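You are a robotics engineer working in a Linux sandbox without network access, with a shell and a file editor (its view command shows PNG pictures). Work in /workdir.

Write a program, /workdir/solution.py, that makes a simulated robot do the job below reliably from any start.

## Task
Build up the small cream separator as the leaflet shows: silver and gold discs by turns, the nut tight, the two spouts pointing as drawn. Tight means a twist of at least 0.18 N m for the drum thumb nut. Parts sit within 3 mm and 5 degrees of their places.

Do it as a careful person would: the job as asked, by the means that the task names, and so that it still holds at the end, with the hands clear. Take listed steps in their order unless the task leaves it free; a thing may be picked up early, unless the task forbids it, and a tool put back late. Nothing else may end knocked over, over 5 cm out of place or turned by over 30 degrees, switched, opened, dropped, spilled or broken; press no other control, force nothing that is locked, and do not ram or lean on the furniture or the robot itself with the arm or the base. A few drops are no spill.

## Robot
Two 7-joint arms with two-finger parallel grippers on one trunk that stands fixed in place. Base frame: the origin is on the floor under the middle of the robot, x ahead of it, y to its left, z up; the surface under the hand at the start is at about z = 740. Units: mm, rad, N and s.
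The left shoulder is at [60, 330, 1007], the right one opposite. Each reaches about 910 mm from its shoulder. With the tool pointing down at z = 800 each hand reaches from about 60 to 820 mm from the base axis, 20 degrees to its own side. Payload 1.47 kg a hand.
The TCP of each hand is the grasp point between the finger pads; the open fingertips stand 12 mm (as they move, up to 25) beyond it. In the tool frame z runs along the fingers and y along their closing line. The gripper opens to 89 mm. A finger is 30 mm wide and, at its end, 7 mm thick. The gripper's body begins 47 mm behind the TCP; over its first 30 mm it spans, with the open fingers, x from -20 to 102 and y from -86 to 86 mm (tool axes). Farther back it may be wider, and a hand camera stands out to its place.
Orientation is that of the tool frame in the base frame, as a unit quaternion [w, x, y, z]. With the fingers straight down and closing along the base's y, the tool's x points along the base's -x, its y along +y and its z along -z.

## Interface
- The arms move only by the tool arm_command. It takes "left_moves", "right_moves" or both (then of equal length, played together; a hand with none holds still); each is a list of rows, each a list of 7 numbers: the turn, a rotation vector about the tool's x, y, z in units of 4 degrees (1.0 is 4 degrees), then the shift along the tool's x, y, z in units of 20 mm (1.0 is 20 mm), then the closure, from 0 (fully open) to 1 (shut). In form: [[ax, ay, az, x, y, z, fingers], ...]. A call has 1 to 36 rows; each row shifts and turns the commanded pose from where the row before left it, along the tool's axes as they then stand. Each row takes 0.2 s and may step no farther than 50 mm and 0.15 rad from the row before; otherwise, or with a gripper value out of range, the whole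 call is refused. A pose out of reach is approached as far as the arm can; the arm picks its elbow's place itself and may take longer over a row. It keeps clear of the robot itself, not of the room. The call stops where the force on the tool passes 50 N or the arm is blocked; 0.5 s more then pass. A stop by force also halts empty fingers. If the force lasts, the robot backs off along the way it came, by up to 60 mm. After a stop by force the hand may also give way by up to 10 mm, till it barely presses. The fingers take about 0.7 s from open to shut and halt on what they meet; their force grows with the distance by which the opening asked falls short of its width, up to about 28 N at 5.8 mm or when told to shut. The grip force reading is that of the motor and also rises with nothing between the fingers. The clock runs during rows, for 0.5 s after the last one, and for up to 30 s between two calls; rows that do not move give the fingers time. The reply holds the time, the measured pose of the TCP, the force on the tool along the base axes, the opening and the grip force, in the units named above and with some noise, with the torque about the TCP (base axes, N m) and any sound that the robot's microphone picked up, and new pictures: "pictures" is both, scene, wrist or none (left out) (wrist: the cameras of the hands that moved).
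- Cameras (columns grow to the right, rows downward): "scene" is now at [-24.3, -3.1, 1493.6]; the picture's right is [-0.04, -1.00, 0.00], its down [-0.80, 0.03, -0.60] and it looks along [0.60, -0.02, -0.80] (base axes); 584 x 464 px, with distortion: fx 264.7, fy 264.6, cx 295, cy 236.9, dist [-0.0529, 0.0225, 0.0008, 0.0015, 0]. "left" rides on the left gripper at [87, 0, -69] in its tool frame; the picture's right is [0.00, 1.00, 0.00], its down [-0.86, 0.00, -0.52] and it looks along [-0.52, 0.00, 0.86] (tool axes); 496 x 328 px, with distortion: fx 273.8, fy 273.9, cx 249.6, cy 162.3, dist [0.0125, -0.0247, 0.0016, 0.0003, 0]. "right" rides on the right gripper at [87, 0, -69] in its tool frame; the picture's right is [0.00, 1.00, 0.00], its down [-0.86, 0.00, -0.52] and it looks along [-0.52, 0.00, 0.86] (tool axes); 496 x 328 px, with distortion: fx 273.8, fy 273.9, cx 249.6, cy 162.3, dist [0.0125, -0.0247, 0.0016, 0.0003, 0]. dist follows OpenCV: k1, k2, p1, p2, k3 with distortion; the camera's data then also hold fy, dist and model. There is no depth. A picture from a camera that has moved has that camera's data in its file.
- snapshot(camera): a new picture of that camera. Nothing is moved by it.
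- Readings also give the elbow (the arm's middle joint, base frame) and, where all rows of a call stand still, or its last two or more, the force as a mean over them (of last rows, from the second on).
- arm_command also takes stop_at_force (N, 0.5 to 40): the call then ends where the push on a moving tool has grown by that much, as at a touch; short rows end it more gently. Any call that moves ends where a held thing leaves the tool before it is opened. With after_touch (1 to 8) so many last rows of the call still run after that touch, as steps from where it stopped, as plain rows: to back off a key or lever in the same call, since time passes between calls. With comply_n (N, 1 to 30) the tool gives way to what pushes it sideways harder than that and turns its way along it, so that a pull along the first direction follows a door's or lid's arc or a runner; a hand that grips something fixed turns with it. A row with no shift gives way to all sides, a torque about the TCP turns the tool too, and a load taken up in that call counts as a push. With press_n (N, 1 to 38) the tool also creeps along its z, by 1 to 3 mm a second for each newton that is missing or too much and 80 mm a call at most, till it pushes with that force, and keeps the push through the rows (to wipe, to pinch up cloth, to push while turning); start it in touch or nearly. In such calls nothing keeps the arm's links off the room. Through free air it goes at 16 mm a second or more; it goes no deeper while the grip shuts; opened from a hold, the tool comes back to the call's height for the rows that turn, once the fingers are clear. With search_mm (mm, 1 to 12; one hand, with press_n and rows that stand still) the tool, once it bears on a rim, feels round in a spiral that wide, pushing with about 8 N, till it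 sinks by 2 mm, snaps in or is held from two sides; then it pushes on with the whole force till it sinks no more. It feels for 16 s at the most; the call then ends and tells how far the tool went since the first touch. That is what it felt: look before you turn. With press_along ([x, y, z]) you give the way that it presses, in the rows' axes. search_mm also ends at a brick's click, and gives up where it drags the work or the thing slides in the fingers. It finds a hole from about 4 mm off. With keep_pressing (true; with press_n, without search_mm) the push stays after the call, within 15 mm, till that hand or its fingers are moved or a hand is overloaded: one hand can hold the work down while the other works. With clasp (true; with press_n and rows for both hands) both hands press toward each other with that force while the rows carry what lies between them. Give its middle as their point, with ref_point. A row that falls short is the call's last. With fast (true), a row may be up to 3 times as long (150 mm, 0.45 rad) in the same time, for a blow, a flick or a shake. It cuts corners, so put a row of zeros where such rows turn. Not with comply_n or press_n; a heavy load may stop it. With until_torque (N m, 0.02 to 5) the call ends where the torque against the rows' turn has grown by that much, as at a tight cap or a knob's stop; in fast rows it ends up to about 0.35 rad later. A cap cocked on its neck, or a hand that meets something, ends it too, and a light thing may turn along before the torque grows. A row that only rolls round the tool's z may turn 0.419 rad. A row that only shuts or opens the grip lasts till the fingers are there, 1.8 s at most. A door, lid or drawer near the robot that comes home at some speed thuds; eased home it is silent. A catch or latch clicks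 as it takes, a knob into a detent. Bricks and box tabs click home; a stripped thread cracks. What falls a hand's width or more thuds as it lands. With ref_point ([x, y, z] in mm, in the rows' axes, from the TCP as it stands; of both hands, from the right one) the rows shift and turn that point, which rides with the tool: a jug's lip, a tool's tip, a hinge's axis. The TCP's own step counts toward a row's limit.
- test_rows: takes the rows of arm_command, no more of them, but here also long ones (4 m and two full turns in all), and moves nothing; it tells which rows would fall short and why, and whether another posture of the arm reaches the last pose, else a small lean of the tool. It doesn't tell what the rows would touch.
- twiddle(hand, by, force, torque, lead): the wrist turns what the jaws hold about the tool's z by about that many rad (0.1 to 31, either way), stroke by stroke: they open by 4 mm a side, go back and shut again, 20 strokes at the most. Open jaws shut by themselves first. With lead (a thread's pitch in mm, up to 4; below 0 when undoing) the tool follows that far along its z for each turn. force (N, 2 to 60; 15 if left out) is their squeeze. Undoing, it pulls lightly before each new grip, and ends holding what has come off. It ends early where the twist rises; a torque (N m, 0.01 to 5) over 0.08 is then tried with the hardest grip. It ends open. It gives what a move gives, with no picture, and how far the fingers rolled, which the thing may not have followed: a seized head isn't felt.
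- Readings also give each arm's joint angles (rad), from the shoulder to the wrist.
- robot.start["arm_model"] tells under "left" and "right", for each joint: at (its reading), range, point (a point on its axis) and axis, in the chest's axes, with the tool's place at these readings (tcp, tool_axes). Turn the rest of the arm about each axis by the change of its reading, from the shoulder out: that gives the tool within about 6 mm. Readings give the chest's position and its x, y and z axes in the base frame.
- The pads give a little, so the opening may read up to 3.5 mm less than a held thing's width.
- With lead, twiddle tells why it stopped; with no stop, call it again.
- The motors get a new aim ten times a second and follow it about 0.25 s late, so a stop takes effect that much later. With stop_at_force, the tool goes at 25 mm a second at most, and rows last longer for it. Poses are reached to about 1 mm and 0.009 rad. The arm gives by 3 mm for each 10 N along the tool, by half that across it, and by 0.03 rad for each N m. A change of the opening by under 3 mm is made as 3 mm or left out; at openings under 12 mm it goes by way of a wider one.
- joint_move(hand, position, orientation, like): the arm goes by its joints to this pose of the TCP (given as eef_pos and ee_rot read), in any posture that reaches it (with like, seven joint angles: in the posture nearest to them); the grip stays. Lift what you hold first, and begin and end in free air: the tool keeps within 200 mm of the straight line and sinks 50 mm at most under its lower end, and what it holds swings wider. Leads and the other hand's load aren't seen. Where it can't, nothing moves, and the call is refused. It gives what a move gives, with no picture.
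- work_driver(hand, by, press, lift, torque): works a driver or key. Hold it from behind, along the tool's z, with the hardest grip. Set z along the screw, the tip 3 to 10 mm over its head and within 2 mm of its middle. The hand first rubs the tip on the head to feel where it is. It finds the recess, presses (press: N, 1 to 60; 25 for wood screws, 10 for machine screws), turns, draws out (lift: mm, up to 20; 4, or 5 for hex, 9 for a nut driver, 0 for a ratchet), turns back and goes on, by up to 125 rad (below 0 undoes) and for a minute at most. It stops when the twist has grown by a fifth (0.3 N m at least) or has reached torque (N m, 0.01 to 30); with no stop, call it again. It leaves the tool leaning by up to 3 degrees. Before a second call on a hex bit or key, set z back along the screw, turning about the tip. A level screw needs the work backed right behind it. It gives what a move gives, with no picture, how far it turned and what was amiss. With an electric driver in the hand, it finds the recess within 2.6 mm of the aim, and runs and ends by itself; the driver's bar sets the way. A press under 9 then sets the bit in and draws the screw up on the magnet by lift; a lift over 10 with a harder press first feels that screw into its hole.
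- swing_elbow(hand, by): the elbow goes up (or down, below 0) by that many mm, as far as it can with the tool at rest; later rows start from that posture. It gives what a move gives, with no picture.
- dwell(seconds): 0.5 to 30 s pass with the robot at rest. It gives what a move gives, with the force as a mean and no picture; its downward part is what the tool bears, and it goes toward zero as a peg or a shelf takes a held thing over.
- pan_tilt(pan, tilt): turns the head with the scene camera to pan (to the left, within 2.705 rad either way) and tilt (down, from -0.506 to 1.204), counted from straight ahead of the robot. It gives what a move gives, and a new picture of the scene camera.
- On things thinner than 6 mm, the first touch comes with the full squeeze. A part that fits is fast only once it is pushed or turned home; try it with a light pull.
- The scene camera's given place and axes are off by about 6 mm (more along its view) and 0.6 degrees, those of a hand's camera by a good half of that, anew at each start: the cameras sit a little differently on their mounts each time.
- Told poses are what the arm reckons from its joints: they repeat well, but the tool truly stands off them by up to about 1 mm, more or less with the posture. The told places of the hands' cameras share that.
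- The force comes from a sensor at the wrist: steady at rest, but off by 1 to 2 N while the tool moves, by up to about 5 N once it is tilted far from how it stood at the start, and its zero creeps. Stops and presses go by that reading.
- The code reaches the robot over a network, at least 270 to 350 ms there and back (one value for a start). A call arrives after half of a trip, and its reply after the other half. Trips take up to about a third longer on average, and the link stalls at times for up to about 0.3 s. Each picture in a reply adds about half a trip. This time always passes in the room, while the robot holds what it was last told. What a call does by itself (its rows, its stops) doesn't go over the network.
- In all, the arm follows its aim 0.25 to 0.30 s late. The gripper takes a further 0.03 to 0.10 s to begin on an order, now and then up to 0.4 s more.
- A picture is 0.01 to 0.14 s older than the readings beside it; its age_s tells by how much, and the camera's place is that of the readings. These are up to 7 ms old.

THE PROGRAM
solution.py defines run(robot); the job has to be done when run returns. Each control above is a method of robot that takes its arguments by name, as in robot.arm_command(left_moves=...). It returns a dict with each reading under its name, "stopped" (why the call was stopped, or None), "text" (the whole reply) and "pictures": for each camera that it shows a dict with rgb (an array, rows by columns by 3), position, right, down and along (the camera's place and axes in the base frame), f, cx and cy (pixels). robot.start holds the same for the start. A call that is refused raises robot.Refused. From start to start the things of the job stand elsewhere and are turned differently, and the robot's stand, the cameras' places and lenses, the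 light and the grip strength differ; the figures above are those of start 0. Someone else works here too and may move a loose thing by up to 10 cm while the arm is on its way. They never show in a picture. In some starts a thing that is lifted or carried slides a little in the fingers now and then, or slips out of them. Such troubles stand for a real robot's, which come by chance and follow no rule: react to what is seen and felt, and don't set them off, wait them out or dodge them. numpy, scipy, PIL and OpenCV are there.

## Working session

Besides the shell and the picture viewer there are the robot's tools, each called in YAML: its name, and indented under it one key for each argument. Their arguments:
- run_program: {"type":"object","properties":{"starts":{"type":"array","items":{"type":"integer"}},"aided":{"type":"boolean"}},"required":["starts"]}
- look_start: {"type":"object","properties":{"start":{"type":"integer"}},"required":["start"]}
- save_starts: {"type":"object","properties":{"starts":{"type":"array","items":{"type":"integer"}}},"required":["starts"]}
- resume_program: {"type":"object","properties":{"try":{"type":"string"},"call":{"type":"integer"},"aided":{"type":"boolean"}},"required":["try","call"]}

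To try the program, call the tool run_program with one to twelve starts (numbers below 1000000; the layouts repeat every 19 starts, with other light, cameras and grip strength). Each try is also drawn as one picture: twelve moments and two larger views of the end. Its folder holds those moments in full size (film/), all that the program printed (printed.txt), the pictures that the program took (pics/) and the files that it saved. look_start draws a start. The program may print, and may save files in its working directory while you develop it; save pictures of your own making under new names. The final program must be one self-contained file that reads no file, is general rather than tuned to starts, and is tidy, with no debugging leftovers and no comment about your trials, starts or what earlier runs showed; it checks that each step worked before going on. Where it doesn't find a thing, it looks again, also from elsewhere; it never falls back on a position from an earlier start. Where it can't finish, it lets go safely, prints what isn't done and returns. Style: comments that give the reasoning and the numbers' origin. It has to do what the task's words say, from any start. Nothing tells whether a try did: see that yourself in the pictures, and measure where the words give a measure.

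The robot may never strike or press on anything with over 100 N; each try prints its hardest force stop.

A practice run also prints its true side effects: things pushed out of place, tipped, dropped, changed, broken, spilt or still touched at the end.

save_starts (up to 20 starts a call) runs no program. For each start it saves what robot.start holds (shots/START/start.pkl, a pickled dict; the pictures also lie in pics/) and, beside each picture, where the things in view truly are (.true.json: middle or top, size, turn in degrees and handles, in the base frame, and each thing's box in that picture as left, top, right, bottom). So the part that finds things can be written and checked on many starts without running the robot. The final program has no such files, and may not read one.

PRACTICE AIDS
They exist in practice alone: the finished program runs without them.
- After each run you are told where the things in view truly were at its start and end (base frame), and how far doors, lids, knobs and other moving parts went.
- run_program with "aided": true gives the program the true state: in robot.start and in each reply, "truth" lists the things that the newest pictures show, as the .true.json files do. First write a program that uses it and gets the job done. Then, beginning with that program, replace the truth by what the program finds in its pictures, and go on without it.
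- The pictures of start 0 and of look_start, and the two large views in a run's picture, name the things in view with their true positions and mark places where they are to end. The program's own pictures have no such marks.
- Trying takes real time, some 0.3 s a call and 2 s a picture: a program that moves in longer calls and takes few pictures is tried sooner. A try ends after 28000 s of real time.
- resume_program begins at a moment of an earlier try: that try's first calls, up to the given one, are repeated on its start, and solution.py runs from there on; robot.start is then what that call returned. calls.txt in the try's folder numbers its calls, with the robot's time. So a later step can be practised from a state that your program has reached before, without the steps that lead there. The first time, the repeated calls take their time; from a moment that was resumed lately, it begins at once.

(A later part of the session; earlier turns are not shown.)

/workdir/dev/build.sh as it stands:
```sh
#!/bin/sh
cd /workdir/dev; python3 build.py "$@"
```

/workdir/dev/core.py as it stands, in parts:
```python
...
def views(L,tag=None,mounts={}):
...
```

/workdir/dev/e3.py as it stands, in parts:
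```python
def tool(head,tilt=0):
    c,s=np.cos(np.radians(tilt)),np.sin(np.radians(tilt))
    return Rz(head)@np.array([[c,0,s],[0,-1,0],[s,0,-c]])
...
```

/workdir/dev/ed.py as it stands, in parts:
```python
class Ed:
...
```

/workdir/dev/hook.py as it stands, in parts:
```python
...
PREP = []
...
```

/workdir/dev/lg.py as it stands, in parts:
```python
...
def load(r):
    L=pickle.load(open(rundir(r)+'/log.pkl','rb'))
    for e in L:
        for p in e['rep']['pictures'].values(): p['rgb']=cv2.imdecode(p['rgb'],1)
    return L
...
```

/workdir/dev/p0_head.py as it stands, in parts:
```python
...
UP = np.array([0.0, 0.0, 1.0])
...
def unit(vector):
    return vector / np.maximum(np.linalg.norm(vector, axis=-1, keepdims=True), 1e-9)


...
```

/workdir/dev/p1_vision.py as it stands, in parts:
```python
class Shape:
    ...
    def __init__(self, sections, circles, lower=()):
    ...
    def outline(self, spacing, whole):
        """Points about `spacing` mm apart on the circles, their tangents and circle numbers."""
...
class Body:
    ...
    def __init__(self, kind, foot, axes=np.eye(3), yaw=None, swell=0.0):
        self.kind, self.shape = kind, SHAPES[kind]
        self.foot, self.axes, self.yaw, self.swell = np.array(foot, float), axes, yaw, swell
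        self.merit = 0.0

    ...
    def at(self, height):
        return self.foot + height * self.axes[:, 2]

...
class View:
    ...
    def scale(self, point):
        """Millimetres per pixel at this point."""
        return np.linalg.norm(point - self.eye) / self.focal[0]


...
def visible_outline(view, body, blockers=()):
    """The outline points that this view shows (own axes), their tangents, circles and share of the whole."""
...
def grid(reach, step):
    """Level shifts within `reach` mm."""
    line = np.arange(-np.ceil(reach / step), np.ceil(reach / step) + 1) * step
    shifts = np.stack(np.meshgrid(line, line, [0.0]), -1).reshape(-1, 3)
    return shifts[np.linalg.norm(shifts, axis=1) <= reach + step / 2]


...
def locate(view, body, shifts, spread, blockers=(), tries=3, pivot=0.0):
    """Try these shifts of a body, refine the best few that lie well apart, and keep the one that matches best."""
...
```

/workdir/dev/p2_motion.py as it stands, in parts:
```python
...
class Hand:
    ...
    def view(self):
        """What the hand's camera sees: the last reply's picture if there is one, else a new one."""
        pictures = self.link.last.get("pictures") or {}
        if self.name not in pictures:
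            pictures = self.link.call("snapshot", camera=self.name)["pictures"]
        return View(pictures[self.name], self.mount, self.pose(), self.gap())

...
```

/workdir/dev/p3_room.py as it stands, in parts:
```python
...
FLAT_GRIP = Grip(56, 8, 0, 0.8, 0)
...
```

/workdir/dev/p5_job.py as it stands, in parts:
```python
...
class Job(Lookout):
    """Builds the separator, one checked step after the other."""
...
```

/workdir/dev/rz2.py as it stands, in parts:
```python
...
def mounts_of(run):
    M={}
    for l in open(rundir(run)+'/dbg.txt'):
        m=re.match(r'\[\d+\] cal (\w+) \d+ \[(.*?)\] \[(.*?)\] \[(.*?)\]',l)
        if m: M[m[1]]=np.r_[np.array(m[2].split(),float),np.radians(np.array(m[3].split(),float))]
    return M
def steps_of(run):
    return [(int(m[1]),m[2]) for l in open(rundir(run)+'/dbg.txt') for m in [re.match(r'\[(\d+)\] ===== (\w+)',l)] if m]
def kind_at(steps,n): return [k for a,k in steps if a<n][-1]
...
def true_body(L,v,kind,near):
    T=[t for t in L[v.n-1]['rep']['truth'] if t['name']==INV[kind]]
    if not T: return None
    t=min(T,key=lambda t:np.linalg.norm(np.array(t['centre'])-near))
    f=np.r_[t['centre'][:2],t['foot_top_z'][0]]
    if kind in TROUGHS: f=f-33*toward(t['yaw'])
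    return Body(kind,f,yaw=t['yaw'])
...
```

```bash
cd /workdir/dev; cat hook.py build.py; cat ../runs/015_start27/dbg.txt | cut -c1-220
```

```text
# ---- development wrapper ----
import pickle, traceback, time, random
LOG = []
TAG = [""]
DBG = open("dbg.txt", "w")
STATES = {}
JOB = []
INJECT = 0.0
STATE = None
PREP = []
#CONFIG
class Spy:
    def __init__(s, robot):
        s._r = robot; s.start = robot.start; s.Refused = robot.Refused; s.n = 0; s.done = set()
        s.rnd = random.Random(str(robot.start["right_eef_pos"]) + str(INJECT))
    def __getattr__(s, name):
        def f(**k):
            slip = False
            if INJECT and name == "arm_command" and TAG[0] == "hover":
                key = [a for a in k if a.endswith("_moves")][0]; job = JOB[0]; hand = job.hands[key[0] == "r"]
                if hand.load and len(job.room.stack) not in s.done:
                    s.done.add(len(job.room.stack))
                    if s.rnd.random() < INJECT:
                        rows = [list(r) for r in k[key][:s.rnd.randint(2, min(len(k[key]), 16))]]
                        rows[-1][6] = max(0, 1 - (hand.gap() + 8) / 89); slip = True
                        k = {key: rows}; dbg("INJECT", hand.load.kind, len(rows))
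            r = getattr(s._r, name)(**k); s.n += 1
            if slip:
                r = dict(r); r["stopped"] = "injected slip"; hand.opening = 89 * (1 - rows[-1][6])
            rec = {a: b for a, b in r.items() if a != "pictures"}
            rec["pictures"] = {c: {a: (cv2.imencode(".png", b)[1] if a == "rgb" else b) for a, b in p.items()} for c, p in (r.get("pictures") or {}).items()}
            LOG.append(dict(n=s.n, call=name, args=k, rep=rec, tag=TAG[0]))
            if "out of reach" in r["text"]:
                dbg("  SHORT", [l[:230] for l in r["text"].split("\n") if "out of reach" in l])
            odd = [l for l in r["text"].split("\n") if not l.startswith(("left", "right", "chest", "head pan", "time_s", "fingers rolled", "strokes", "picture", "taken")) and "as much as was asked" not in l]
            if odd: dbg("  TEXT", name, [l[:200] for l in odd])
            return r
        return f
def dbg(*a):
    print(f"[{len(LOG)}]", *[np.round(v, 2) if isinstance(v, (np.ndarray, float, np.floating)) else v for v in a], file=DBG, flush=True)
np.set_printoptions(suppress=True, linewidth=200)
def _b(b): return (b.kind, b.foot.tolist(), np.array(b.axes).tolist(), None if b.yaw is None else float(b.yaw))
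def dump(job):
    r = job.room; L = lambda v: [np.array(x).tolist() for x in v]
    return dict(mounts=L(h.mount for h in job.hands), centres=L(job.centres[h] for h in job.hands), stack=[_b(b) for b in r.stack], loose=[_b(b) for b in r.loose],
                pegs=L(r.pegs), leaflet=L(r.leaflet), ground=L(job.ground), hints=L(job.hints), fallen=job.fallen, tight=job.nut_tight,
                bearer=job.bearer and job.bearer.name, start={k: job.link.robot.start[k] for k in ("chest position", "chest axes", "arm_model")},
                last={k: v for k, v in job.link.last.items() if k.startswith(("left_", "right_"))}, opening=[h.opening for h in job.hands])
def restore(robot, s):
    robot.start = {**s["last"], **robot.start, **s["start"]}
    job = Job(robot); r = job.room; A = lambda v: [np.array(x) for x in v]; B = lambda v: [Body(k, f, np.array(a), y) for k, f, a, y in v]
    for h, m, c, o in zip(job.hands, A(s["mounts"]), A(s["centres"]), s["opening"]): h.mount = m; job.centres[h] = c; h.opening = o
    r.stack, r.loose, r.pegs, r.leaflet, job.fallen = B(s["stack"]), B(s["loose"]), A(s["pegs"]), tuple(A(s["leaflet"])), s.get("fallen", not s.get("known"))
    job.ground, job.hints, job.nut_tight = A(s["ground"]), A(s["hints"]), s["tight"]
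    job.bearer = {h.name: h for h in job.hands}.get(s["bearer"])
    return job
_install, _init = Job.install, Job.__init__
def install(self, kind, seat):
    STATES[len(LOG)] = dump(self); _install(self, kind, seat)
def init(self, robot):
    _init(self, robot); JOB[:] = [self]
Job.install, Job.__init__ = install, init
_run = run
def prep(job, kind, lean, end, up, nth=0):
    """take a part with this lean, and let it go with the lean `end` at a free place"""
    body = [b for b in job.room.loose if b.kind == kind and b.tip_angle() == 0][nth]; grip = GRIPS[kind]; best = (np.inf,)
    P = job.room.free_places(body, job.ground, body.shape.radius + 45)[:60]
    for hand in job.hands:
        picks = grip.poses(body.foot, hand.outward(body.foot) + np.arange(-140.0, 141, 10), lean, 1)
        a = pose_costs(job.room, hand, picks, 65, grip.opening, [body], 1)
        spots = np.array([(*p[:2], TABLE + up, hand.outward(p) + t, end, 0) for p in P for t in range(-135, 136, 15)])
        b = pose_costs(job.room, hand, spots, 60, grip.opening, [Body(kind, P[0])], 3)
        best = min(best, (a.min() + b.min(), hand, picks[a.argmin()], spots[b.argmin()]), key=lambda v: v[0])
    if len(best) < 2: dbg("no prep"); return
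    _, hand, pick, spot = best
    t = Transfer(hand, grip, body, pick, Body(kind, np.r_[spot[:2], TABLE]), spot, 60, 0)
    job.grasp(t); job.stand_up(t); job.search()
def _dev(robot):
    if STATE: job = restore(robot, STATE)
    else:
        job = Job(robot); job.persist(job.find_stand); job.persist(job.survey)
    for item in PREP: job.persist(prep, job, *item)
    for kind, seat in STEPS[len(job.room.stack) - 1:][:COUNT]:
        if not job.persist(job.install, kind, seat):
            dbg("GAVE UP", kind); print("gave up", kind)
            if kind not in ("silver", "gold", "top", "nut", "float"): break
            job.room.stack.append(job.target(None, kind, seat))
            while True:
                try: job.missing(); break
                except ValueError: job.room.loose.remove([b for b in job.room.loose if b.kind == kind][-1])
def run(robot):
    global print
    try:
        if INJECT:
            import builtins
            print = lambda *a, **k: builtins.print(*a, **k) if k or not a[0].startswith("Trouble") else None
        (_dev if INJECT or STATE or PREP else _run)(Spy(robot))
    except Exception:
        dbg(traceback.format_exc()); print(traceback.format_exc()[-200:])
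    finally:
        pickle.dump(LOG, open("log.pkl", "wb")); pickle.dump(STATES, open("states.pkl", "wb"))
        print("calls", len(LOG), "cpu", round(time.process_time(), 1))
# build.py [inject=P] [state=RUN:start:call] [count=N] [tries=N]
import sys,glob,ast,pickle
o=dict(a.split('=') for a in sys.argv[1:])
src=''.join(open(f).read() for f in sorted(glob.glob('/workdir/dev/p[0-9]_*.py')))
if 'final' in o:
    import re
    src=''.join(l for l in src.splitlines(True) if not re.match(r'\s*(if .*: )?(dbg\(|TAG\[0\])',l))
    assert 'dbg' not in src and 'TAG' not in src
    ast.parse(src); open('/workdir/solution.py','w').write(src); sys.exit()
cfg=f"INJECT = {o.get('inject',0)}\nCOUNT = {o.get('count',20)}\nTRIES = {o.get('tries','TRIES')}\n"
cfg+=f"PREP = {[[p.split(',')[0],*map(int,p.split(',')[1:])] for p in o['prep'].split(';')] if 'prep' in o else []}\n"
if 'state' in o:
    import numpy as np
    r,s,c=o['state'].split(':'); d=glob.glob(f'/workdir/runs/{int(r):03d}_start{s}*')[0]
    S=pickle.load(open(d+'/states.pkl','rb'))
    def plain(v): return {k:plain(x) for k,x in v.items()} if isinstance(v,dict) else [plain(x) for x in v] if isinstance(v,(list,tuple)) else v.tolist() if hasattr(v,'tolist') else v
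    if int(c) not in S: print('calls with state',list(S)); sys.exit(1)
    cfg+=f"STATE = {plain(S[int(c)])!r}\n"
src+=open('/workdir/dev/hook.py').read().replace('#CONFIG\n',cfg)
ast.parse(src); open('/workdir/solution.py','w').write(src)
[1] check hood [-0.   -0.   -5.31] tip 0.2 0.43 0.21
[2] check hood [-0.    0.   -5.32] tip 0.11 0.38 0.19
[3] check hood [-0.    0.   -5.38] tip 0.21 0.44 0.22
[3] search ['hood'] [483.1 -93.9 740. ] 0
[4]   strays hood [([630.0, 5.0, 757.0], 0.52), ([325.0, -4.0, 757.0], 0.57), ([148.0, 78.0, 757.0], 0.66)]
[6]   measure hood [153.11  66.47 773.48] tip 131.06 low 1.87 0.32
[8]   measure hood [336.91 -11.09 785.72] tip 69.89 low 3.75 0.2
[8] search ['hood'] [ 600.23 -100.77  740.  ] 0
[9]   strays hood [([637.0, 5.0, 757.0], 0.74), ([542.0, -328.0, 757.0], 0.55), ([703.0, -107.0, 757.0], 0.15)]
[11]   measure hood [624.12   0.73 769.43] tip 122.05 low -0.13 0.68
[11] ===== hood right [628.14   8.11 784.47  41.95  57.72 -65.54] [ 460.   -120.    764.82  132.72  -35.      0.  ] 7.7
[12] look hood [ 0.56 -0.16 -0.06] 0.71 0.9
[14] down 0.64 1.25
[15] gap 68.4 17.7 [ 1.3 -1.5  5.1]
[15] shut [-0.01 -5.42  0.  ] 0.42 -0.01
[20] swung [-0.4  -0.5   1.18 -0.03 -0.4  -0.13] 68.0 17.02
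[22] search ['hood'] [ 460. -120.  740.] 0
[23]   strays hood [([473.0, -135.0, 757.0], 0.99), ([317.0, -22.0, 757.0], 0.52), ([144.0, 33.0, 757.0], 0.68)]
[26]   measure hood [ 473.53 -134.91  770.08] tip 0.27 low 0.17 1.0
[26] ===== hood right [ 473.45 -135.03  775.53   55.27    0.      0.  ] [600.64 -99.48 878.29  23.11   0.     0.  ] -53.58
[27] look hood [0.12 0.95 0.33] 1.0 1.0
[29] down 0.91 0.78
[30] gap 67.2 21.0 [0.1 0.1 0. ]
[30] shut [ 0.09 -0.54  0.  ] 0.81 -0.06
[31] held [ 0.58 -0.33 -0.48] tip 0.2 0.91 0.81 0.81 67.2
[32] held [ 0.63 -0.17 -0.55] tip 0.07 0.93 0.81 0.81 67.2
[33] held [ 0.73  0.03 -0.41] tip 0.08 0.93 0.63 0.81 67.2
[36] placed 0.48 [ 0.4  0.  -0.3] 67.2
[39] check hood [ 0.   -0.    1.15] tip 0.34 0.92 1.0
```

```bash
cd /workdir/dev; cat h1.py rz2.py core.py slides.py; cat lg.py ed.py
```

```text
from rz2 import *
ims=[];lab=[]
for run,kinds in (('14:29',['hood','base','silver','top','nut','float','chamber']),('14:27',['hood'])):
    L=load(run); M=mounts_of(run); S=steps_of(run); done=set()
    for v in views(L,'lift',M):
        k=kind_at(S,v.n)
        if k in kinds and k not in done:
            done.add(k); b=true_body(L,v,k,v.tool[:3]); sh=b.shape; old=sh.circles
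            sh.circles=np.vstack([old,[(sh.circles[0][0],0)]])
            im=overlay(v,[b],2); sh.circles=old
            ims.append(im[216:,200:800]); lab.append(f'{k} {v.tool[4]:.0f}')
sheet(ims,'/workdir/tmp/a.png',3,lab)
from rz import *
import re
def mounts_of(run):
    M={}
    for l in open(rundir(run)+'/dbg.txt'):
        m=re.match(r'\[\d+\] cal (\w+) \d+ \[(.*?)\] \[(.*?)\] \[(.*?)\]',l)
        if m: M[m[1]]=np.r_[np.array(m[2].split(),float),np.radians(np.array(m[3].split(),float))]
    return M
def steps_of(run):
    return [(int(m[1]),m[2]) for l in open(rundir(run)+'/dbg.txt') for m in [re.match(r'\[(\d+)\] ===== (\w+)',l)] if m]
def kind_at(steps,n): return [k for a,k in steps if a<n][-1]
INV={v:k for k,v in TNAMES.items()}; INV['gold']='cone disc'
def true_body(L,v,kind,near):
    T=[t for t in L[v.n-1]['rep']['truth'] if t['name']==INV[kind]]
    if not T: return None
    t=min(T,key=lambda t:np.linalg.norm(np.array(t['centre'])-near))
    f=np.r_[t['centre'][:2],t['foot_top_z'][0]]
    if kind in TROUGHS: f=f-33*toward(t['yaw'])
    return Body(kind,f,yaw=t['yaw'])
RUNS=[f'10:{s}' for s in (1,2,3,7,9)]
if __name__=='__main__':
    D={}
    for run in RUNS:
        L=load(run); M=mounts_of(run); S=steps_of(run)
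        for tag in('look','down'):
            for v in views(L,tag,M):
                k=kind_at(S,v.n); b=true_body(L,v,k,v.tool[:3]+tool_axes(v.tool)[:,2]*20-(65*UP if tag=='look' else 0))
                if b is None: continue
                D.setdefault(k,[]).append((v,fit(v,b,[1,1,.01,1e-4,1e-4])))
    ims=[]
    for k,p in D.items():
        print(k,len(p),np.unique([round(b.foot[2]) for _,b in p]),SHAPES[k].circles.tolist()); h=SHAPES[k].height; ims.append(rzmap(p[:90],SHAPES[k].radius+4,-3 if h<80 else h-45,h+6))
    sheet(ims,'/workdir/tmp/a.png',3,list(D))
    for run in RUNS[1:4]:
        L=load(run); seen={}
        for e in L:
            for t in e['rep'].get('truth',[]): 
                if t['foot_top_z'][0]>800 and t['name']!='cone disc': seen[t['name']]=(t['foot_top_z'],t['size'],t['yaw'],t['tilt'])
        print(run,seen)
from lg import *
for f in sorted(glob.glob('/workdir/dev/p[0-9]_*.py')): exec(compile(open(f).read(),f,'exec'))
def tool_of(rep,h):
    p=np.array(rep[h+'_eef_pos'],float); return pose_of(p,Rotation.from_quat(np.roll(rep[h+'_ee_rot'],-1)).as_matrix(),0)
def views(L,tag=None,mounts={}):
    out=[]; last={}
    for e in L:
        last={**last,**e['rep']}
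        for c,p in e['rep']['pictures'].items():
            if tag is None or e['tag']==tag:
                v=View(p) if c=='scene' else View(p,mounts.get(c,np.zeros(6)),tool_of(last,c),last[c+'_finger_gap'])
                v.cam=c; v.n=e['n']; out.append(v)
    return out
def truth(s):
    seen={}
    for c in ['scene','left','right']:
        for t in json.load(open(f'/workdir/shots/{s%19}/pics/000_{c}.true.json'))['things']: seen[(t['name'],tuple(t['centre']))]=t
    return list(seen.values())
STAND={0:(550,0),1:(500,-100),2:(600,-150),3:(650,-100),4:(550,-150),5:(600,-150),6:(550,-150),7:(600,-100),9:(650,-100),10:(500,-100),11:(450,-50),12:(550,-100),13:(500,-100),14:(650,-150),15:(550,0),16:(550,0),17:(550,-50),18:(600,-100)}
SURV=[1,3,4,5,6,7,9,10,11,13,16,18]
def overlay(v,bodies,sc=3,half=None,centre=None,blockers=(),color=(0,255,255)):
    im=cv2.resize(v.rgb.clip(0,255).astype(np.uint8),None,fx=sc,fy=sc,interpolation=cv2.INTER_CUBIC)
    for b in bodies:
        pts,_,_,_=visible_outline(v,b,blockers)
        for p in (v.project(b.world(pts))+.5)*sc-.5:
            cv2.circle(im,tuple(int(x) for x in np.round(p)),0 if sc<3 else 1,color,-1)
    if half:
        c=v.project((bodies[0].at(bodies[0].shape.height*.8) if centre is None else centre)[None])[0]*sc
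        im=cv2.getRectSubPix(im,(int(2*half*sc),int(2*half*sc)),tuple(float(x) for x in np.round(c)))
    return im
TNAMES={'drum base':'base','cone disc':'silver','top disc':'top','drum hood':'hood','milk spout':'milk','cream spout':'cream','float chamber':'chamber','float':'float','milk tank':'tank','drum thumb nut':'nut'}
def true_bodies(s):
    out=[]
    for t in truth(s):
        if t['name'] in TNAMES:
            k=TNAMES[t['name']]; f=np.r_[t['centre'][:2],t['foot_top_z'][0]]
            if k in('milk','cream'): f=f-33*toward(t['yaw'])
            out.append(Body(k,f,yaw=t['yaw']))
    if STAND.get(s%19): out.append(Body('stand',[*STAND[s%19],740],yaw=0))
    return out
TAG=[""]
def dbg(*a): print(*[np.round(v,1) if isinstance(v,(np.ndarray,float,np.floating)) else v for v in a])
STAND[8]=(600,-100)
class FakeRobot:
    Refused=KeyError
    def __init__(s,n): s.start=pickle.load(open(f'/workdir/shots/{n%19}/start.pkl','rb'))
from rz2 import *
import re
np.set_printoptions(precision=1,suppress=True)
for d in sorted(glob.glob('/workdir/runs/0*')):
    n,s=re.match(r'.*/(\d+)_start(\d+)',d).groups()
    if int(n) not in map(int,sys.argv[1:]) or not os.path.exists(d+'/dbg.txt'): continue
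    L=pickle.load(open(d+'/log.pkl','rb')); S=steps_of(f'{n}:{s}'); ref=hh=None
    for e in L:
        r=e['rep']
        if e['call']!='arm_command' or e['tag'] not in('shut','lift','hover','place'): continue
        h='right' if 'right_moves' in e['args'] else 'left'; k=kind_at(S,e['n'])
        if e['tag']=='shut': t0=r['time_s']; ref=None; hh=h
        if h!=hh: continue
        if 'left the tool' in (r['stopped'] or ''): print(n,s,e['n'],k,'OUT t',round(r['time_s']-t0,1),'gap',r[h+'_finger_gap'],'F',r[h+'_finger_force'],r['stopped'][:18]); continue
        if not r['pictures']: continue
        p=tool_of(r,h); c=[t for t in r.get('truth',[]) if t['name']==INV[k]]
        if not c: continue
        t=min(c,key=lambda t:np.linalg.norm(np.array(t['centre'])-p[:3])); loc=(np.array(t['centre'])-p[:3])@tool_axes(p)
        if ref is not None and np.linalg.norm(loc-ref)>2.3: print(n,s,e['n'],k,e['tag'],'t',round(r['time_s']-t0,1),'slide',loc-ref,'lean',round(p[4]),'tilt',t['tilt'])
        ref=loc
import os; os.environ['OMP_NUM_THREADS']='1'; os.environ['OPENBLAS_NUM_THREADS']='1'
import pickle,glob,json,numpy as np,cv2
from PIL import Image
np.set_printoptions(precision=2,suppress=True,linewidth=200)
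def rundir(r):
    r=str(r); a,_,b=r.partition(':'); return glob.glob(f'/workdir/runs/{int(a):03d}_start{b or "*"}')[0]
def load(r):
    L=pickle.load(open(rundir(r)+'/log.pkl','rb'))
    for e in L:
        for p in e['rep']['pictures'].values(): p['rgb']=cv2.imdecode(p['rgb'],1)
    return L
def sheet(ims,out,cols,labels=None):
    H=max(i.shape[0] for i in ims);W=max(i.shape[1] for i in ims)
    ims=[np.ascontiguousarray(np.pad(i,((0,H-i.shape[0]),(0,W-i.shape[1]),(0,0)))) for i in ims]
    for i,l in zip(ims,labels or []): cv2.putText(i,str(l),(3,15),0,.5,(255,0,255),2)
    while len(ims)%cols: ims.append(ims[0]*0)
    Image.fromarray(np.vstack([np.hstack(ims[i:i+cols]) for i in range(0,len(ims),cols)])).save(out)
if __name__=='__main__':
    import sys
    # lg.py run sel scale cols [crop]
    L=load(sys.argv[1]); sel=sys.argv[2].split(','); sc=float(sys.argv[3]); cols=int(sys.argv[4])
    rng=[range(int(s.split('-')[0]),int(s.split('-')[1])+1) for s in sel if '-' in s]
    crop=[int(v) for v in sys.argv[5].split(',')] if len(sys.argv)>5 else None
    ims=[];lab=[]
    for e in L:
        if e['tag'] in sel or str(e['n']) in sel or any(e['n'] in r for r in rng):
            for c,p in e['rep']['pictures'].items():
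                im=p['rgb']
                if crop: im=im[crop[1]:crop[3],crop[0]:crop[2]]
                ims.append(cv2.resize(im,None,fx=sc,fy=sc,interpolation=cv2.INTER_CUBIC if sc>=1 else cv2.INTER_AREA)); lab.append(f"{e['n']} {e['tag']}")
    sheet(ims,'/workdir/tmp/a.png',cols,lab)
class Ed:
    def __init__(s,f): s.f=f; s.s=open(f).read()
    def __call__(s,a,b):
        assert s.s.count(a)==1,(s.s.count(a),a); s.s=s.s.replace(a,b)
    def span(s,a,z,b):
        i=s.s.index(a); j=s.s.index(z,i) if z else len(s.s); s.s=s.s[:i]+b+s.s[j:]
    def __enter__(s): return s
    def __exit__(s,t,*a):
        if t is None: open(s.f,'w').write(s.s)
```

```bash
cd /workdir/dev; cat > h2.py <<'E'
from rz2 import *
import collections
R=collections.defaultdict(list)
for s in (19,20,21,23,25,28):
    run=f'14:{s}'; L=load(run); M=mounts_of(run); S=steps_of(run)
    for tag in ('look','down','shut','lift'):
        for v in views(L,tag,M):
            k=kind_at(S,v.n); b=true_body(L,v,k,v.tool[:3]-(65*UP if tag=='look' else 0))
            if b is None: continue
            sh=b.shape; low=sh.lower; res=[]
            for lw in ([],low):
                sh.lower=lw
                f=locate(v,b,grid(2,1),(1,1,1,0.02,0.02,0.3))
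                res+= [f.merit,visible_outline(v,f)[3],np.linalg.norm((f.foot-b.foot)[:2]),f.foot[2]-b.foot[2]]
            R[k,tag].append(res)
for key in sorted(R):
    a=np.array(R[key]); print(key,len(a),'old merit',a[:,0].mean().round(2),a[:,0].min().round(2),'share',a[:,1].mean().round(2),'err',a[:,2].mean().round(2),a[:,3].std().round(2),'| new',a[:,4].mean().round(2),a[:,4].min().round(2),'share',a[:,5].mean().round(2),'err',a[:,6].mean().round(2),a[:,7].std().round(2))
E
timeout 500 python3 h2.py
```

```text
('base', 'down') 7 old merit 0.92 0.89 share 0.84 err 0.86 0.34 | new 0.84 0.77 share 0.91 err 0.86 0.36
('base', 'lift') 7 old merit 0.93 0.87 share 0.66 err 0.81 0.33 | new 0.87 0.79 share 0.73 err 0.79 0.29
('base', 'look') 7 old merit 0.94 0.85 share 0.88 err 0.97 0.37 | new 0.94 0.85 share 0.88 err 0.97 0.37
('base', 'shut') 7 old merit 0.94 0.88 share 0.65 err 1.13 0.37 | new 0.87 0.77 share 0.73 err 1.09 0.33
('chamber', 'down') 6 old merit 0.96 0.94 share 0.74 err 1.27 0.24 | new 0.96 0.94 share 0.81 err 1.14 0.24
('chamber', 'lift') 6 old merit 0.96 0.93 share 0.75 err 1.32 0.27 | new 0.95 0.92 share 0.82 err 1.23 0.3
('chamber', 'look') 7 old merit 0.89 0.33 share 0.86 err 1.19 0.23 | new 0.89 0.33 share 0.86 err 1.19 0.23
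('chamber', 'shut') 6 old merit 0.96 0.93 share 0.76 err 1.33 0.23 | new 0.96 0.92 share 0.82 err 1.21 0.23
('cream', 'down') 7 old merit 0.97 0.96 share 0.68 err 1.0 0.29 | new 0.89 0.86 share 0.84 err 0.92 0.3
('cream', 'lift') 6 old merit 0.97 0.95 share 0.75 err 0.97 0.33 | new 0.83 0.82 share 0.94 err 0.86 0.36
('cream', 'look') 7 old merit 0.97 0.91 share 0.94 err 0.9 0.37 | new 0.97 0.91 share 0.94 err 0.9 0.37
('cream', 'shut') 6 old merit 0.97 0.96 share 0.75 err 0.99 0.33 | new 0.87 0.85 share 0.95 err 0.82 0.37
('float', 'down') 6 old merit 0.81 0.73 share 0.65 err 1.76 0.2 | new 0.67 0.59 share 0.94 err 1.39 0.34
('float', 'lift') 6 old merit 0.69 0.5 share 0.58 err 1.14 0.18 | new 0.75 0.56 share 0.87 err 0.83 0.11
('float', 'look') 6 old merit 0.78 0.74 share 1.0 err 1.04 0.1 | new 0.78 0.74 share 1.0 err 1.04 0.1
('float', 'shut') 6 old merit 0.76 0.57 share 0.58 err 1.39 0.17 | new 0.63 0.47 share 0.88 err 1.18 0.21
('gold', 'down') 12 old merit 0.95 0.91 share 0.81 err 1.11 0.29 | new 0.77 0.72 share 0.89 err 1.11 0.3
('gold', 'lift') 12 old merit 0.89 0.78 share 0.66 err 1.23 0.38 | new 0.68 0.58 share 0.73 err 1.25 0.39
('gold', 'look') 12 old merit 0.97 0.94 share 0.99 err 1.15 0.12 | new 0.96 0.83 share 1.0 err 1.15 0.12
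('gold', 'shut') 12 old merit 0.96 0.88 share 0.66 err 1.02 0.29 | new 0.77 0.72 share 0.73 err 1.02 0.3
('hood', 'down') 6 old merit 0.93 0.79 share 0.47 err 1.03 0.19 | new 0.9 0.7 share 0.74 err 0.96 0.26
('hood', 'lift') 6 old merit 0.97 0.89 share 0.37 err 1.02 0.36 | new 0.91 0.81 share 0.63 err 0.96 0.35
('hood', 'look') 6 old merit 0.96 0.91 share 0.87 err 0.73 0.27 | new 0.96 0.91 share 0.87 err 0.73 0.27
('hood', 'shut') 6 old merit 0.96 0.81 share 0.37 err 1.18 0.2 | new 0.91 0.71 share 0.63 err 1.15 0.28
('milk', 'down') 6 old merit 0.97 0.95 share 0.66 err 0.91 0.17 | new 0.89 0.87 share 0.84 err 0.8 0.22
('milk', 'lift') 6 old merit 0.96 0.94 share 0.69 err 0.78 0.34 | new 0.83 0.82 share 0.89 err 0.72 0.35
('milk', 'look') 6 old merit 0.94 0.91 share 0.95 err 0.96 0.18 | new 0.94 0.91 share 0.95 err 0.96 0.18
('milk', 'shut') 6 old merit 0.97 0.96 share 0.69 err 0.73 0.27 | new 0.89 0.87 share 0.89 err 0.68 0.26
('nut', 'down') 7 old merit 1.0 0.99 share 1.0 err 1.52 0.22 | new 0.92 0.75 share 1.32 err 1.41 0.27
('nut', 'lift') 7 old merit 0.98 0.91 share 0.74 err 1.74 0.14 | new 0.98 0.94 share 1.04 err 1.37 0.3
('nut', 'look') 7 old merit 1.0 0.97 share 1.0 err 1.19 0.12 | new 1.0 0.97 share 1.0 err 1.19 0.12
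('nut', 'shut') 7 old merit 0.99 0.99 share 0.74 err 1.6 0.12 | new 0.88 0.69 share 1.04 err 1.46 0.22
('silver', 'down') 18 old merit 0.97 0.92 share 0.81 err 1.19 0.23 | new 0.77 0.69 share 0.88 err 1.19 0.23
('silver', 'lift') 18 old merit 0.93 0.78 share 0.65 err 1.09 0.41 | new 0.73 0.62 share 0.72 err 1.09 0.42
('silver', 'look') 18 old merit 0.97 0.93 share 0.99 err 1.17 0.14 | new 0.97 0.93 share 0.99 err 1.17 0.14
('silver', 'shut') 18 old merit 0.97 0.92 share 0.65 err 0.95 0.26 | new 0.77 0.73 share 0.72 err 0.95 0.27
('tank', 'down') 6 old merit 0.72 0.53 share 0.68 err 0.91 0.3 | new 0.72 0.53 share 0.68 err 0.91 0.3
('tank', 'lift') 6 old merit 0.7 0.46 share 0.66 err 1.35 0.27 | new 0.7 0.46 share 0.66 err 1.35 0.27
('tank', 'look') 6 old merit 0.88 0.83 share 0.83 err 0.89 0.3 | new 0.88 0.83 share 0.83 err 0.89 0.3
('tank', 'shut') 6 old merit 0.73 0.49 share 0.66 err 0.9 0.3 | new 0.73 0.49 share 0.66 err 0.9 0.3
('top', 'down') 6 old merit 0.96 0.93 share 0.75 err 1.38 0.15 | new 0.82 0.78 share 0.79 err 1.38 0.15
('top', 'lift') 6 old merit 0.88 0.82 share 0.65 err 1.42 0.14 | new 0.91 0.86 share 0.69 err 1.36 0.17
('top', 'look') 6 old merit 0.93 0.9 share 0.96 err 1.24 0.16 | new 0.93 0.9 share 0.96 err 1.24 0.16
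('top', 'shut') 6 old merit 0.95 0.89 share 0.65 err 1.14 0.18 | new 0.8 0.74 share 0.69 err 1.14 0.2
```

```bash
cd /workdir/dev; python3 - <<'E'
from ed import Ed
with Ed('p1_vision.py') as r:
    r('''    `lower` circles show well only from close by, from the side or from below.
''','''    `lower` circles show well only from close by or from the side, and those
    `under` it only from below.
''')
    r('def __init__(self, sections, circles, lower=()):','def __init__(self, sections, circles, lower=(), under=()):')
    r('self.circles, self.lower = list(circles), list(lower)','self.circles, self.lower, self.under = list(circles), list(lower), list(under)')
    r('''    def outline(self, spacing, whole):
        """Points about `spacing` mm apart on the circles, their tangents and circle numbers."""
        points, tangents, numbers = [], [], []
        for number, (radius, height) in enumerate(self.circles + self.lower * whole):
''','''    def outline(self, eye, spacing):
        """Points about `spacing` mm apart on the circles that show from this eye, their tangents and circle numbers."""
        circles = self.circles + (self.lower if np.linalg.norm(eye) < 165 or unit(eye)[2] < 0.55 else [])
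        points, tangents, numbers = [], [], []
        for number, (radius, height) in enumerate(circles + (self.under if eye[2] < 0 else [])):
''')
    r('''    sight = view.eye - body.foot
    whole = bool(np.linalg.norm(sight) < 165 or unit(sight) @ body.axes[:, 2] < 0.55)
    points, tangents, numbers = body.shape.outline(3 * view.scale(body.at(body.shape.height)), whole)
''','''    spacing = 3 * view.scale(body.at(body.shape.height))
    points, tangents, numbers = body.shape.outline((view.eye - body.foot) @ body.axes, spacing)
''')
    r('[(28, 1.5), (13, 16.5), (7.5, 16.5)], [(13, 11.5), (8, 13)])','[(28, 1.5), (13, 16.5), (7.5, 16.5)], under=[(13, 11.5), (8, 13)])')
    r('(7.5, 26.8)], [(13, 11.5), (8, 13)]),','(7.5, 26.8)], under=[(13, 11.5), (8, 13)]),')
E
grep -n "outline(" *.py | grep -v visible_outline
./build.sh state=14:19:41 count=2 prep="silver,0,0,25" tries=4
```

```text
p1_vision.py:33:    def outline(self, eye, spacing):
p1_vision.py:277:    points, tangents, numbers = body.shape.outline((view.eye - body.foot) @ body.axes, spacing)
```

resume_program:
  try: "runs/014_start19"
  call: 41
  aided: true

```text
start 19: the program ran to its end; ended at 170 s after 0 calls; force stops 0; side effects: none; picture: runs/016_start19/film.png
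truly, at the start (base frame, mm): drum base middle [410.0, 112.0, 779.0], turned 74.0 degrees; cone disc middle [485.0, 314.0, 771.0], turned -110.0 degrees; cone disc middle [431.0, 426.0, 771.0], turned -110.0 degrees; cone disc middle [372.0, 261.0, 771.0], turned -110.0 degrees; cone disc middle [455.0, 231.0, 771.0], turned -110.0 degrees; cone disc middle [402.0, 343.0, 771.0], turned -110.0 degrees; top disc middle [514.0, 396.0, 775.0], turned -110.0 degrees; drum hood middle [409.0, -40.0, 770.0], turned -78.0 degrees; milk spout middle [408.0, -219.0, 759.0], turned -87.0 degrees; cream spout middle [589.0, -114.0, 760.0], turned 176.0 degrees; float chamber middle [492.0, -398.0, 762.0], turned -10.0 degrees; float middle [641.0, -352.0, 752.0], turned 78.0 degrees; milk tank middle [798.0, 233.0, 794.0], turned 46.0 degrees; drum thumb nut middle [525.0, 149.0, 746.0], turned -61.0 degrees; peg board middle [443.0, 328.0, 760.0], turned -110.0 degrees; separator stand crank middle [652.0, 0.0, 781.0], turned to 0.0 degrees (shut 0.0, open 360.0)
truly, at the end (base frame, mm): drum base middle [550.0, -1.0, 874.0], turned 88.0 degrees; cone disc middle [485.0, 314.0, 771.0], turned -110.0 degrees; cone disc middle [431.0, 426.0, 771.0], turned -110.0 degrees; cone disc middle [372.0, 261.0, 771.0], turned -110.0 degrees; cone disc middle [455.0, 231.0, 771.0], turned -110.0 degrees; cone disc middle [402.0, 343.0, 771.0], turned -110.0 degrees; top disc middle [514.0, 396.0, 775.0], turned -110.0 degrees; drum hood middle [409.0, -40.0, 770.0], turned -78.0 degrees; milk spout middle [408.0, -219.0, 759.0], turned -87.0 degrees; cream spout middle [589.0, -114.0, 760.0], turned 176.0 degrees; float chamber middle [492.0, -398.0, 762.0], turned -10.0 degrees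; float middle [641.0, -352.0, 752.0], turned 78.0 degrees; milk tank middle [798.0, 233.0, 794.0], turned 46.0 degrees; drum thumb nut middle [525.0, 149.0, 746.0], turned -61.0 degrees; separator stand crank middle [652.0, 0.0, 781.0], turned to 0.0 degrees (shut 0.0, open 360.0); separator leaflet middle [840.0, -218.0, 873.0], turned -90.0 degrees
truly, parts that move: separator stand crank turns from 0 (shut) to 360 (open) degrees: 0 at the start, 0 to 0 on the way, 0 at the end
ind == kind and b.tip_angle() == 0][nth]; grip = GRIPS[kind]; best = (np.inf,)
           ~~~~~~~~~~~~~~~~~~~~~~~~~~~~~~~~~~~~~~~~~~~~~~~~~~~~~~~~~~~~~~~~~~~~^^^^^
IndexError: list index out of range

calls 0 cpu 0.7
```

```bash
cd /workdir/dev; sed -i 's/b.tip_angle() == 0\]/b.tip_angle() < 1]/' hook.py; ./build.sh state=14:19:41 count=2 prep="silver,0,0,25" tries=4
```

```text
(no output)
```

resume_program:
  try: "runs/014_start19"
  call: 41
  aided: true

```text
start 19: the program ran to its end; ended at 304 s after 40 calls; force stops 0; side effects: none; picture: runs/017_start19/film.png
truly, at the start (base frame, mm): drum base middle [410.0, 112.0, 779.0], turned 74.0 degrees; cone disc middle [485.0, 314.0, 771.0], turned -110.0 degrees; cone disc middle [431.0, 426.0, 771.0], turned -110.0 degrees; cone disc middle [372.0, 261.0, 771.0], turned -110.0 degrees; cone disc middle [455.0, 231.0, 771.0], turned -110.0 degrees; cone disc middle [402.0, 343.0, 771.0], turned -110.0 degrees; top disc middle [514.0, 396.0, 775.0], turned -110.0 degrees; drum hood middle [409.0, -40.0, 770.0], turned -78.0 degrees; milk spout middle [408.0, -219.0, 759.0], turned -87.0 degrees; cream spout middle [589.0, -114.0, 760.0], turned 176.0 degrees; float chamber middle [492.0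, -398.0, 762.0], turned -10.0 degrees; float middle [641.0, -352.0, 752.0], turned 78.0 degrees; milk tank middle [798.0, 233.0, 794.0], turned 46.0 degrees; drum thumb nut middle [525.0, 149.0, 746.0], turned -61.0 degrees; peg board middle [443.0, 328.0, 760.0], turned -110.0 degrees; separator stand crank middle [652.0, 0.0, 781.0], turned to 0.0 degrees (shut 0.0, open 360.0)
truly, at the end (base frame, mm): drum base middle [550.0, 0.0, 874.0], turned 88.0 degrees; cone disc middle [549.0, 0.0, 854.0], turned -137.0 degrees; cone disc middle [431.0, 426.0, 771.0], turned -110.0 degrees; cone disc middle [401.0, 81.0, 748.0], turned -154.0 degrees; cone disc middle [550.0, 0.0, 859.0], turned -131.0 degrees; cone disc middle [402.0, 343.0, 771.0], turned -110.0 degrees; top disc middle [514.0, 396.0, 775.0], turned -110.0 degrees; drum hood middle [409.0, -40.0, 770.0], turned -78.0 degrees; milk spout middle [408.0, -219.0, 759.0], turned -87.0 degrees; cream spout middle [589.0, -114.0, 760.0], turned 176.0 degrees; float chamber middle [492.0, -398.0, 762.0], turned -10.0 degrees; float middle [641.0, -352.0, 752.0], turned 78.0 degrees; milk tank middle [798.0, 233.0, 794.0], turned 46.0 degrees; drum thumb nut middle [525.0, 149.0, 746.0], turned -61.0 degrees; separator stand crank middle [652.0, 0.0, 781.0], turned to 0.0 degrees (shut 0.0, open 360.0); separator leaflet middle [840.0, -218.0, 873.0], turned -90.0 degrees
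truly, parts that move: separator stand crank turns from 0 (shut) to 360 (open) degrees: 0 at the start, 0 to 0 on the way, 0 at the end
calls 40 cpu 15.6
```

```bash
cd /workdir; cut -c1-200 runs/017_start19/dbg.txt
```

```text
[0] ===== silver left [371.69 261.38 777.08  -2.43   0.     0.  ] [400.    80.   765.   -51.33   0.     0.  ] 0
[1] look silver [-0.09  0.07  0.04] 0.98 1.0
[3] down 0.97 0.82
[4] gap 54.3 16.7 [-0.2 -0.3  0.2]
[4] shut [-0.48  1.26  0.  ] 0.96 0.17
[8] swung [ 0.4   0.9  -0.6   0.15 -0.41  0.06] 54.3 0.45
[10] search ['silver'] [400.  80. 740.] 0
[11]   strays silver [([399.0, 84.0, 748.0], 1.0), ([281.0, 86.0, 748.0], 0.68), ([270.0, -0.0, 748.0], 0.78)]
[14]   measure silver [400.41  82.22 748.61] tip 0.74 low 0.0 0.96
[14] ===== silver left [484.14 314.3  777.07  -2.13   0.     0.  ] [549.74   0.66 875.25 -33.93   0.     0.  ] -56.86
[15] look silver [ 0.19  0.14 -0.02] 0.98 1.0
[17] down 0.99 0.82
[18] gap 54.3 16.6 [ 0.1 -1.1 -0.1]
[18] shut [-0.47  0.79  0.  ] 0.96 0.13
[19] held [ 0.35 -0.02  0.12] tip 1.2 0.95 0.5 0.96 54.3
[20] held [-0.26 -0.31 -0.35] tip 1.12 0.98 0.33 0.96 54.3
[21] held [-0.29 -0.01 -0.18] tip 1.31 0.99 0.45 0.96 54.3
[24] placed 0.12 [-0.1 -0.2 -0.1] 54.3
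[27] check silver [-0.   -0.01  0.35] tip 0.46 0.94 0.99
[27] ===== gold left [454.34 231.63 777.08 -14.02   0.     0.  ] [549.74   0.66 875.25 -33.93   0.     0.  ] -57.1
[28] look gold [ 0.12 -0.05 -0.1 ] 0.96 0.97
[30] down 0.93 0.82
[31] gap 55.5 23.0 [ 0.  -0.3  0.4]
[31] shut [ 0.22  0.67 -0.  ] 0.94 0.14
[32] held [-0.27 -0.65 -0.12] tip 1.0 0.92 0.58 0.94 55.5
[33] held [-0.35 -0.64  0.04] tip 1.43 0.97 0.74 0.94 55.5
[34] held [-0.69 -0.42 -0.25] tip 1.36 0.98 0.41 0.94 55.5
[37] placed 1.22 [-0.1  0.1 -0.2] 55.5
[40] check gold [0.   0.   0.26] tip 0.31 0.9 0.81
```

```bash
cd /workdir/dev; python3 - <<'E'
from ed import Ed
with Ed('hook.py') as r:
    r('''def _dev(robot):
''','''_pts = Job.plan_to_stand
def pts(self, body, seat, least):
    t = _pts(self, body, seat, least)
    if t and PREP and t.grip is FLAT_GRIP: t.cost -= 1000
    return t
Job.plan_to_stand = pts
def _dev(robot):
''')
E
./build.sh state=14:19:41 count=3 prep="silver,0,0,25;gold,0,0,25;silver,0,0,25,1" tries=4
```

```text
(no output)
```

resume_program:
  try: "runs/014_start19"
  call: 41
  aided: true

```text
start 19: the program ran to its end; ended at 533 s after 105 calls; force stops 0; side effects: none; picture: runs/018_start19/film.png
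truly, at the start (base frame, mm): drum base middle [410.0, 112.0, 779.0], turned 74.0 degrees; cone disc middle [485.0, 314.0, 771.0], turned -110.0 degrees; cone disc middle [431.0, 426.0, 771.0], turned -110.0 degrees; cone disc middle [372.0, 261.0, 771.0], turned -110.0 degrees; cone disc middle [455.0, 231.0, 771.0], turned -110.0 degrees; cone disc middle [402.0, 343.0, 771.0], turned -110.0 degrees; top disc middle [514.0, 396.0, 775.0], turned -110.0 degrees; drum hood middle [409.0, -40.0, 770.0], turned -78.0 degrees; milk spout middle [408.0, -219.0, 759.0], turned -87.0 degrees; cream spout middle [589.0, -114.0, 760.0], turned 176.0 degrees; float chamber middle [492.0, -398.0, 762.0], turned -10.0 degrees; float middle [641.0, -352.0, 752.0], turned 78.0 degrees; milk tank middle [798.0, 233.0, 794.0], turned 46.0 degrees; drum thumb nut middle [525.0, 149.0, 746.0], turned -61.0 degrees; peg board middle [443.0, 328.0, 760.0], turned -110.0 degrees; separator stand crank middle [652.0, 0.0, 781.0], turned to 0.0 degrees (shut 0.0, open 360.0)
truly, at the end (base frame, mm): drum base middle [550.0, -1.0, 874.0], turned 88.0 degrees; cone disc middle [549.0, -1.0, 859.0], turned -138.0 degrees; cone disc middle [662.0, 323.0, 748.0], turned -113.0 degrees; cone disc middle [549.0, -1.0, 854.0], turned -137.0 degrees; cone disc middle [455.0, 231.0, 771.0], turned -110.0 degrees; cone disc middle [402.0, 343.0, 771.0], turned -110.0 degrees; top disc middle [514.0, 396.0, 775.0], turned -110.0 degrees; drum hood middle [409.0, -40.0, 770.0], turned -78.0 degrees; milk spout middle [408.0, -219.0, 759.0], turned -87.0 degrees; cream spout middle [589.0, -114.0, 760.0], turned 176.0 degrees; float chamber middle [492.0, -398.0, 762.0], turned -10.0 degrees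; float middle [641.0, -352.0, 752.0], turned 78.0 degrees; milk tank middle [798.0, 233.0, 794.0], turned 46.0 degrees; drum thumb nut middle [525.0, 149.0, 746.0], turned -61.0 degrees; separator stand crank middle [652.0, 0.0, 781.0], turned to 0.0 degrees (shut 0.0, open 360.0); separator leaflet middle [840.0, -218.0, 873.0], turned -90.0 degrees
truly, parts that move: separator stand crank turns from 0 (shut) to 360 (open) degrees: 0 at the start, 0 to 0 on the way, 0 at the end
Trouble: the left hand stopped short (stopped in row 3 (left hand): the held thing left the tool; the commanded pose is now the measured one).
Trouble: the gold disc is not between the fingers.
Trouble: the gold disc is not between the fingers.
Trouble: the left hand stopped short (stopped in row 4 (left hand): the held thing left the tool; the commanded pose is now the measured one).
gave up gold
calls 105 cpu 48.0
```

```bash
cd /workdir; cut -c1-200 runs/018_start19/dbg.txt | grep -v -E "strays|held"
```

```text
[0] ===== silver left [371.69 261.38 777.08  -2.43   0.     0.  ] [400.    80.   765.   -51.33   0.     0.  ] 0
[1] look silver [-0.06  0.03  0.04] 0.99 1.0
[3] down 0.96 0.82
[4] gap 54.0 16.6 [ 0.  -0.7  0. ]
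[4] shut [-0.34  1.38  0.  ] 0.92 0.21
[8] swung [ 0.5   0.6  -0.3   0.15  0.31 -0.11] 54.0 0.32
[10] search ['silver'] [400.  80. 740.] 0
[14]   measure silver [399.92  80.7  748.78] tip 0.29 low 0.38 0.96
[14] ===== gold left [431.11 426.83 777.08  14.61   0.     0.  ] [660.   320.   765.    14.04   0.     0.  ] 0
[15] look gold [-0.05  0.21 -0.06] 0.99 0.96
[17] down 0.95 0.82
[18] gap 55.5 22.2 [ 0.2 -0.6 -0.3]
[18] shut [-0.06  0.77  0.  ] 0.92 0.1
[22] swung [-0.1   0.5   0.   -0.03 -0.14 -0.21] 55.5 0.26
[24] search ['gold'] [660. 320. 740.] 0
[27]   measure gold [660.39 320.63 748.67] tip 0.72 low 0.08 0.96
[27] no prep
[27] ===== silver left [399.9   80.74 762.09 -46.26   0.     0.  ] [549.74   0.66 882.25 -33.93   0.     0.  ] -1056.45
[27] unwind [-46.93  46.41  73.28  92.88 -45.72  75.8  -87.2 ] [ 248.9  457.9 1198.1]
[30] look silver [ 0.09  0.24 -0.09] 1.0 0.92
[33] touch -1.99 -1.99 [ 0.2 -0.1  0.4]
[33] down 0.91 0.83
[34] gap 54.3 16.2 [ 0.5 -1.3  3.8]
[34] shut [ 1.52  0.81 -0.  ] 0.98 0.03
[40] placed -0.37 [ 0.  -0.4 -0.2] 54.3
[43] check silver [-0.01 -0.01 -0.44] tip 0.94 0.89 0.99
[43] ===== gold left [660.31 320.7  762.09   9.1    0.     0.  ] [549.74   0.66 882.25 -33.93   0.     0.  ] -1055.84
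[44] look gold [-0.12  0.06 -0.17] 1.0 0.95
[47] touch -1.69 -1.69 [ 0.4 -0.4  0.1]
[47] down 0.99 0.84
[48] gap 56.1 7.0 [-0.2 -1.6  1.3]
[48] shut [ 1.35  0.56 -0.  ] 0.98 0.05
[54] search ['gold'] [659.8 320.2 740. ] 0
[57]   measure gold [659.98 321.39 748.97] tip 0.3 low 0.57 0.97
[57] ===== gold left [659.95 321.42 762.09   9.17   0.     0.  ] [549.74   0.66 882.25 -33.93   0.     0.  ] -1055.84
[57] unwind [-36.9   32.09  53.51  95.23 -27.9   66.81 -97.17] [ 231.1  406.1 1238.9]
[59] look gold [-0.01 -0.36 -0.2 ] 1.0 0.94
[62] touch -1.69 -1.69 [0.  0.  0.2]
[62] down 0.98 0.83
[63] gap 47.7 0.0 [ 0.2 -0.4  6.2]
[63] TROUBLE the gold disc is not between the fingers
[68] search ['gold'] [659.94 321.06 740.  ] 0
[69]   stock gold [660. 322. 740.] 0.95
[69] ===== gold left [660.35 322.05 762.1    9.23   0.     0.  ] [549.74   0.66 882.25 -33.93   0.     0.  ] -1055.84
[70] look gold [ 0.06  0.15 -0.16] 1.0 0.94
[73] touch -1.8 -1.8 [ 0.1 -0.7  0.1]
[73] down 0.99 0.84
[74] gap 44.7 18.2 [-2.7 -0.6 12.3]
[74] TROUBLE the gold disc is not between the fingers
[79] search ['gold'] [660.4 322.2 740. ] 0
[80]   stock gold [661. 323. 740.] 1.0
[80] ===== gold left [661.12 323.03 762.09   9.33   0.     0.  ] [549.74   0.66 882.25 -33.93   0.     0.  ] -1055.83
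[81] look gold [ 0.02 -0.22 -0.12] 1.0 0.95
[84] touch -1.89 -1.89 [ 0.1 -0.9  0.2]
[84] down 0.99 0.83
[85] gap 55.5 22.2 [ 0.3 -0.9  3.7]
[85] shut [0.54 1.34 0.  ] 0.98 0.08
[91] GAVE UP gold
[91] ===== silver left [484.14 314.3  777.07  -2.13   0.     0.  ] [549.74   0.66 876.25 -33.93   0.     0.  ] -56.86
[92] look silver [-0.08  0.09  0.01] 1.0 1.0
[94] down 0.95 0.82
[95] gap 54.3 16.7 [ 0.2 -0.4 -0.1]
[95] shut [0.12 0.13 0.  ] 0.93 0.09
[101] placed -0.28 [ 0.2 -0.3  0. ] 54.3
[104] check silver [-0.   -0.   -2.25] tip 0.39 0.43 0.99
[105] check silver [-0.   -0.   -2.44] tip 0.28 0.9 1.0
```

```bash
cd /workdir; grep -E "^\[(3[4-9]|4[89]|5[0-2]|8[5-9])\]" runs/018_start19/dbg.txt | cut -c1-200; cd dev; python3 lg.py 18:19 33-35,47-49,62-63,73-74,84-86 1 4 100,100,400,328; python3 -c "
import pickle;print(list(pickle.load(open('/workdir/runs/018_start19/states.pkl','rb'))))"; sed -n 80,90p ../runs/018_start19/calls.txt | cut -c1-200
```

```text
[34] gap 54.3 16.2 [ 0.5 -1.3  3.8]
[34] shut [ 1.52  0.81 -0.  ] 0.98 0.03
[35] held [-0.09 -0.19 -0.26] tip 0.06 0.97 0.86 0.98 54.3
[36] held [ 0.02 -0.02  0.  ] tip 0.13 0.98 0.98 0.98 54.3
[37] held [ 0.11 -0.12 -0.13] tip 0.22 0.97 0.97 0.98 54.3
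[48] gap 56.1 7.0 [-0.2 -1.6  1.3]
[48] shut [ 1.35  0.56 -0.  ] 0.98 0.05
[49]   TEXT arm_command ['stopped in row 3 (left hand): the held thing left the tool; the commanded pose is now the measured one']
[49] TROUBLE the left hand stopped short (stopped in row 3 (left hand): the held thing left the tool; the commanded pose is now the measured one)
[85] gap 55.5 22.2 [ 0.3 -0.9  3.7]
[85] shut [0.54 1.34 0.  ] 0.98 0.08
[86]   TEXT arm_command ['stopped in row 4 (left hand): the held thing left the tool; the commanded pose is now the measured one']
[86] TROUBLE the left hand stopped short (stopped in row 4 (left hand): the held thing left the tool; the commanded pose is now the measured one)
[27, 43, 54, 68, 79, 91]
80 335.4 s arm_command
81 338.8 s arm_command
82 340.2 s arm_command
83 342.3 s arm_command
84 344.2 s arm_command
85 349.0 s arm_command
86 350.2 s arm_command
87 354.3 s arm_command
88 356.2 s arm_command
89 358.6 s arm_command
90 360.2 s arm_command
```

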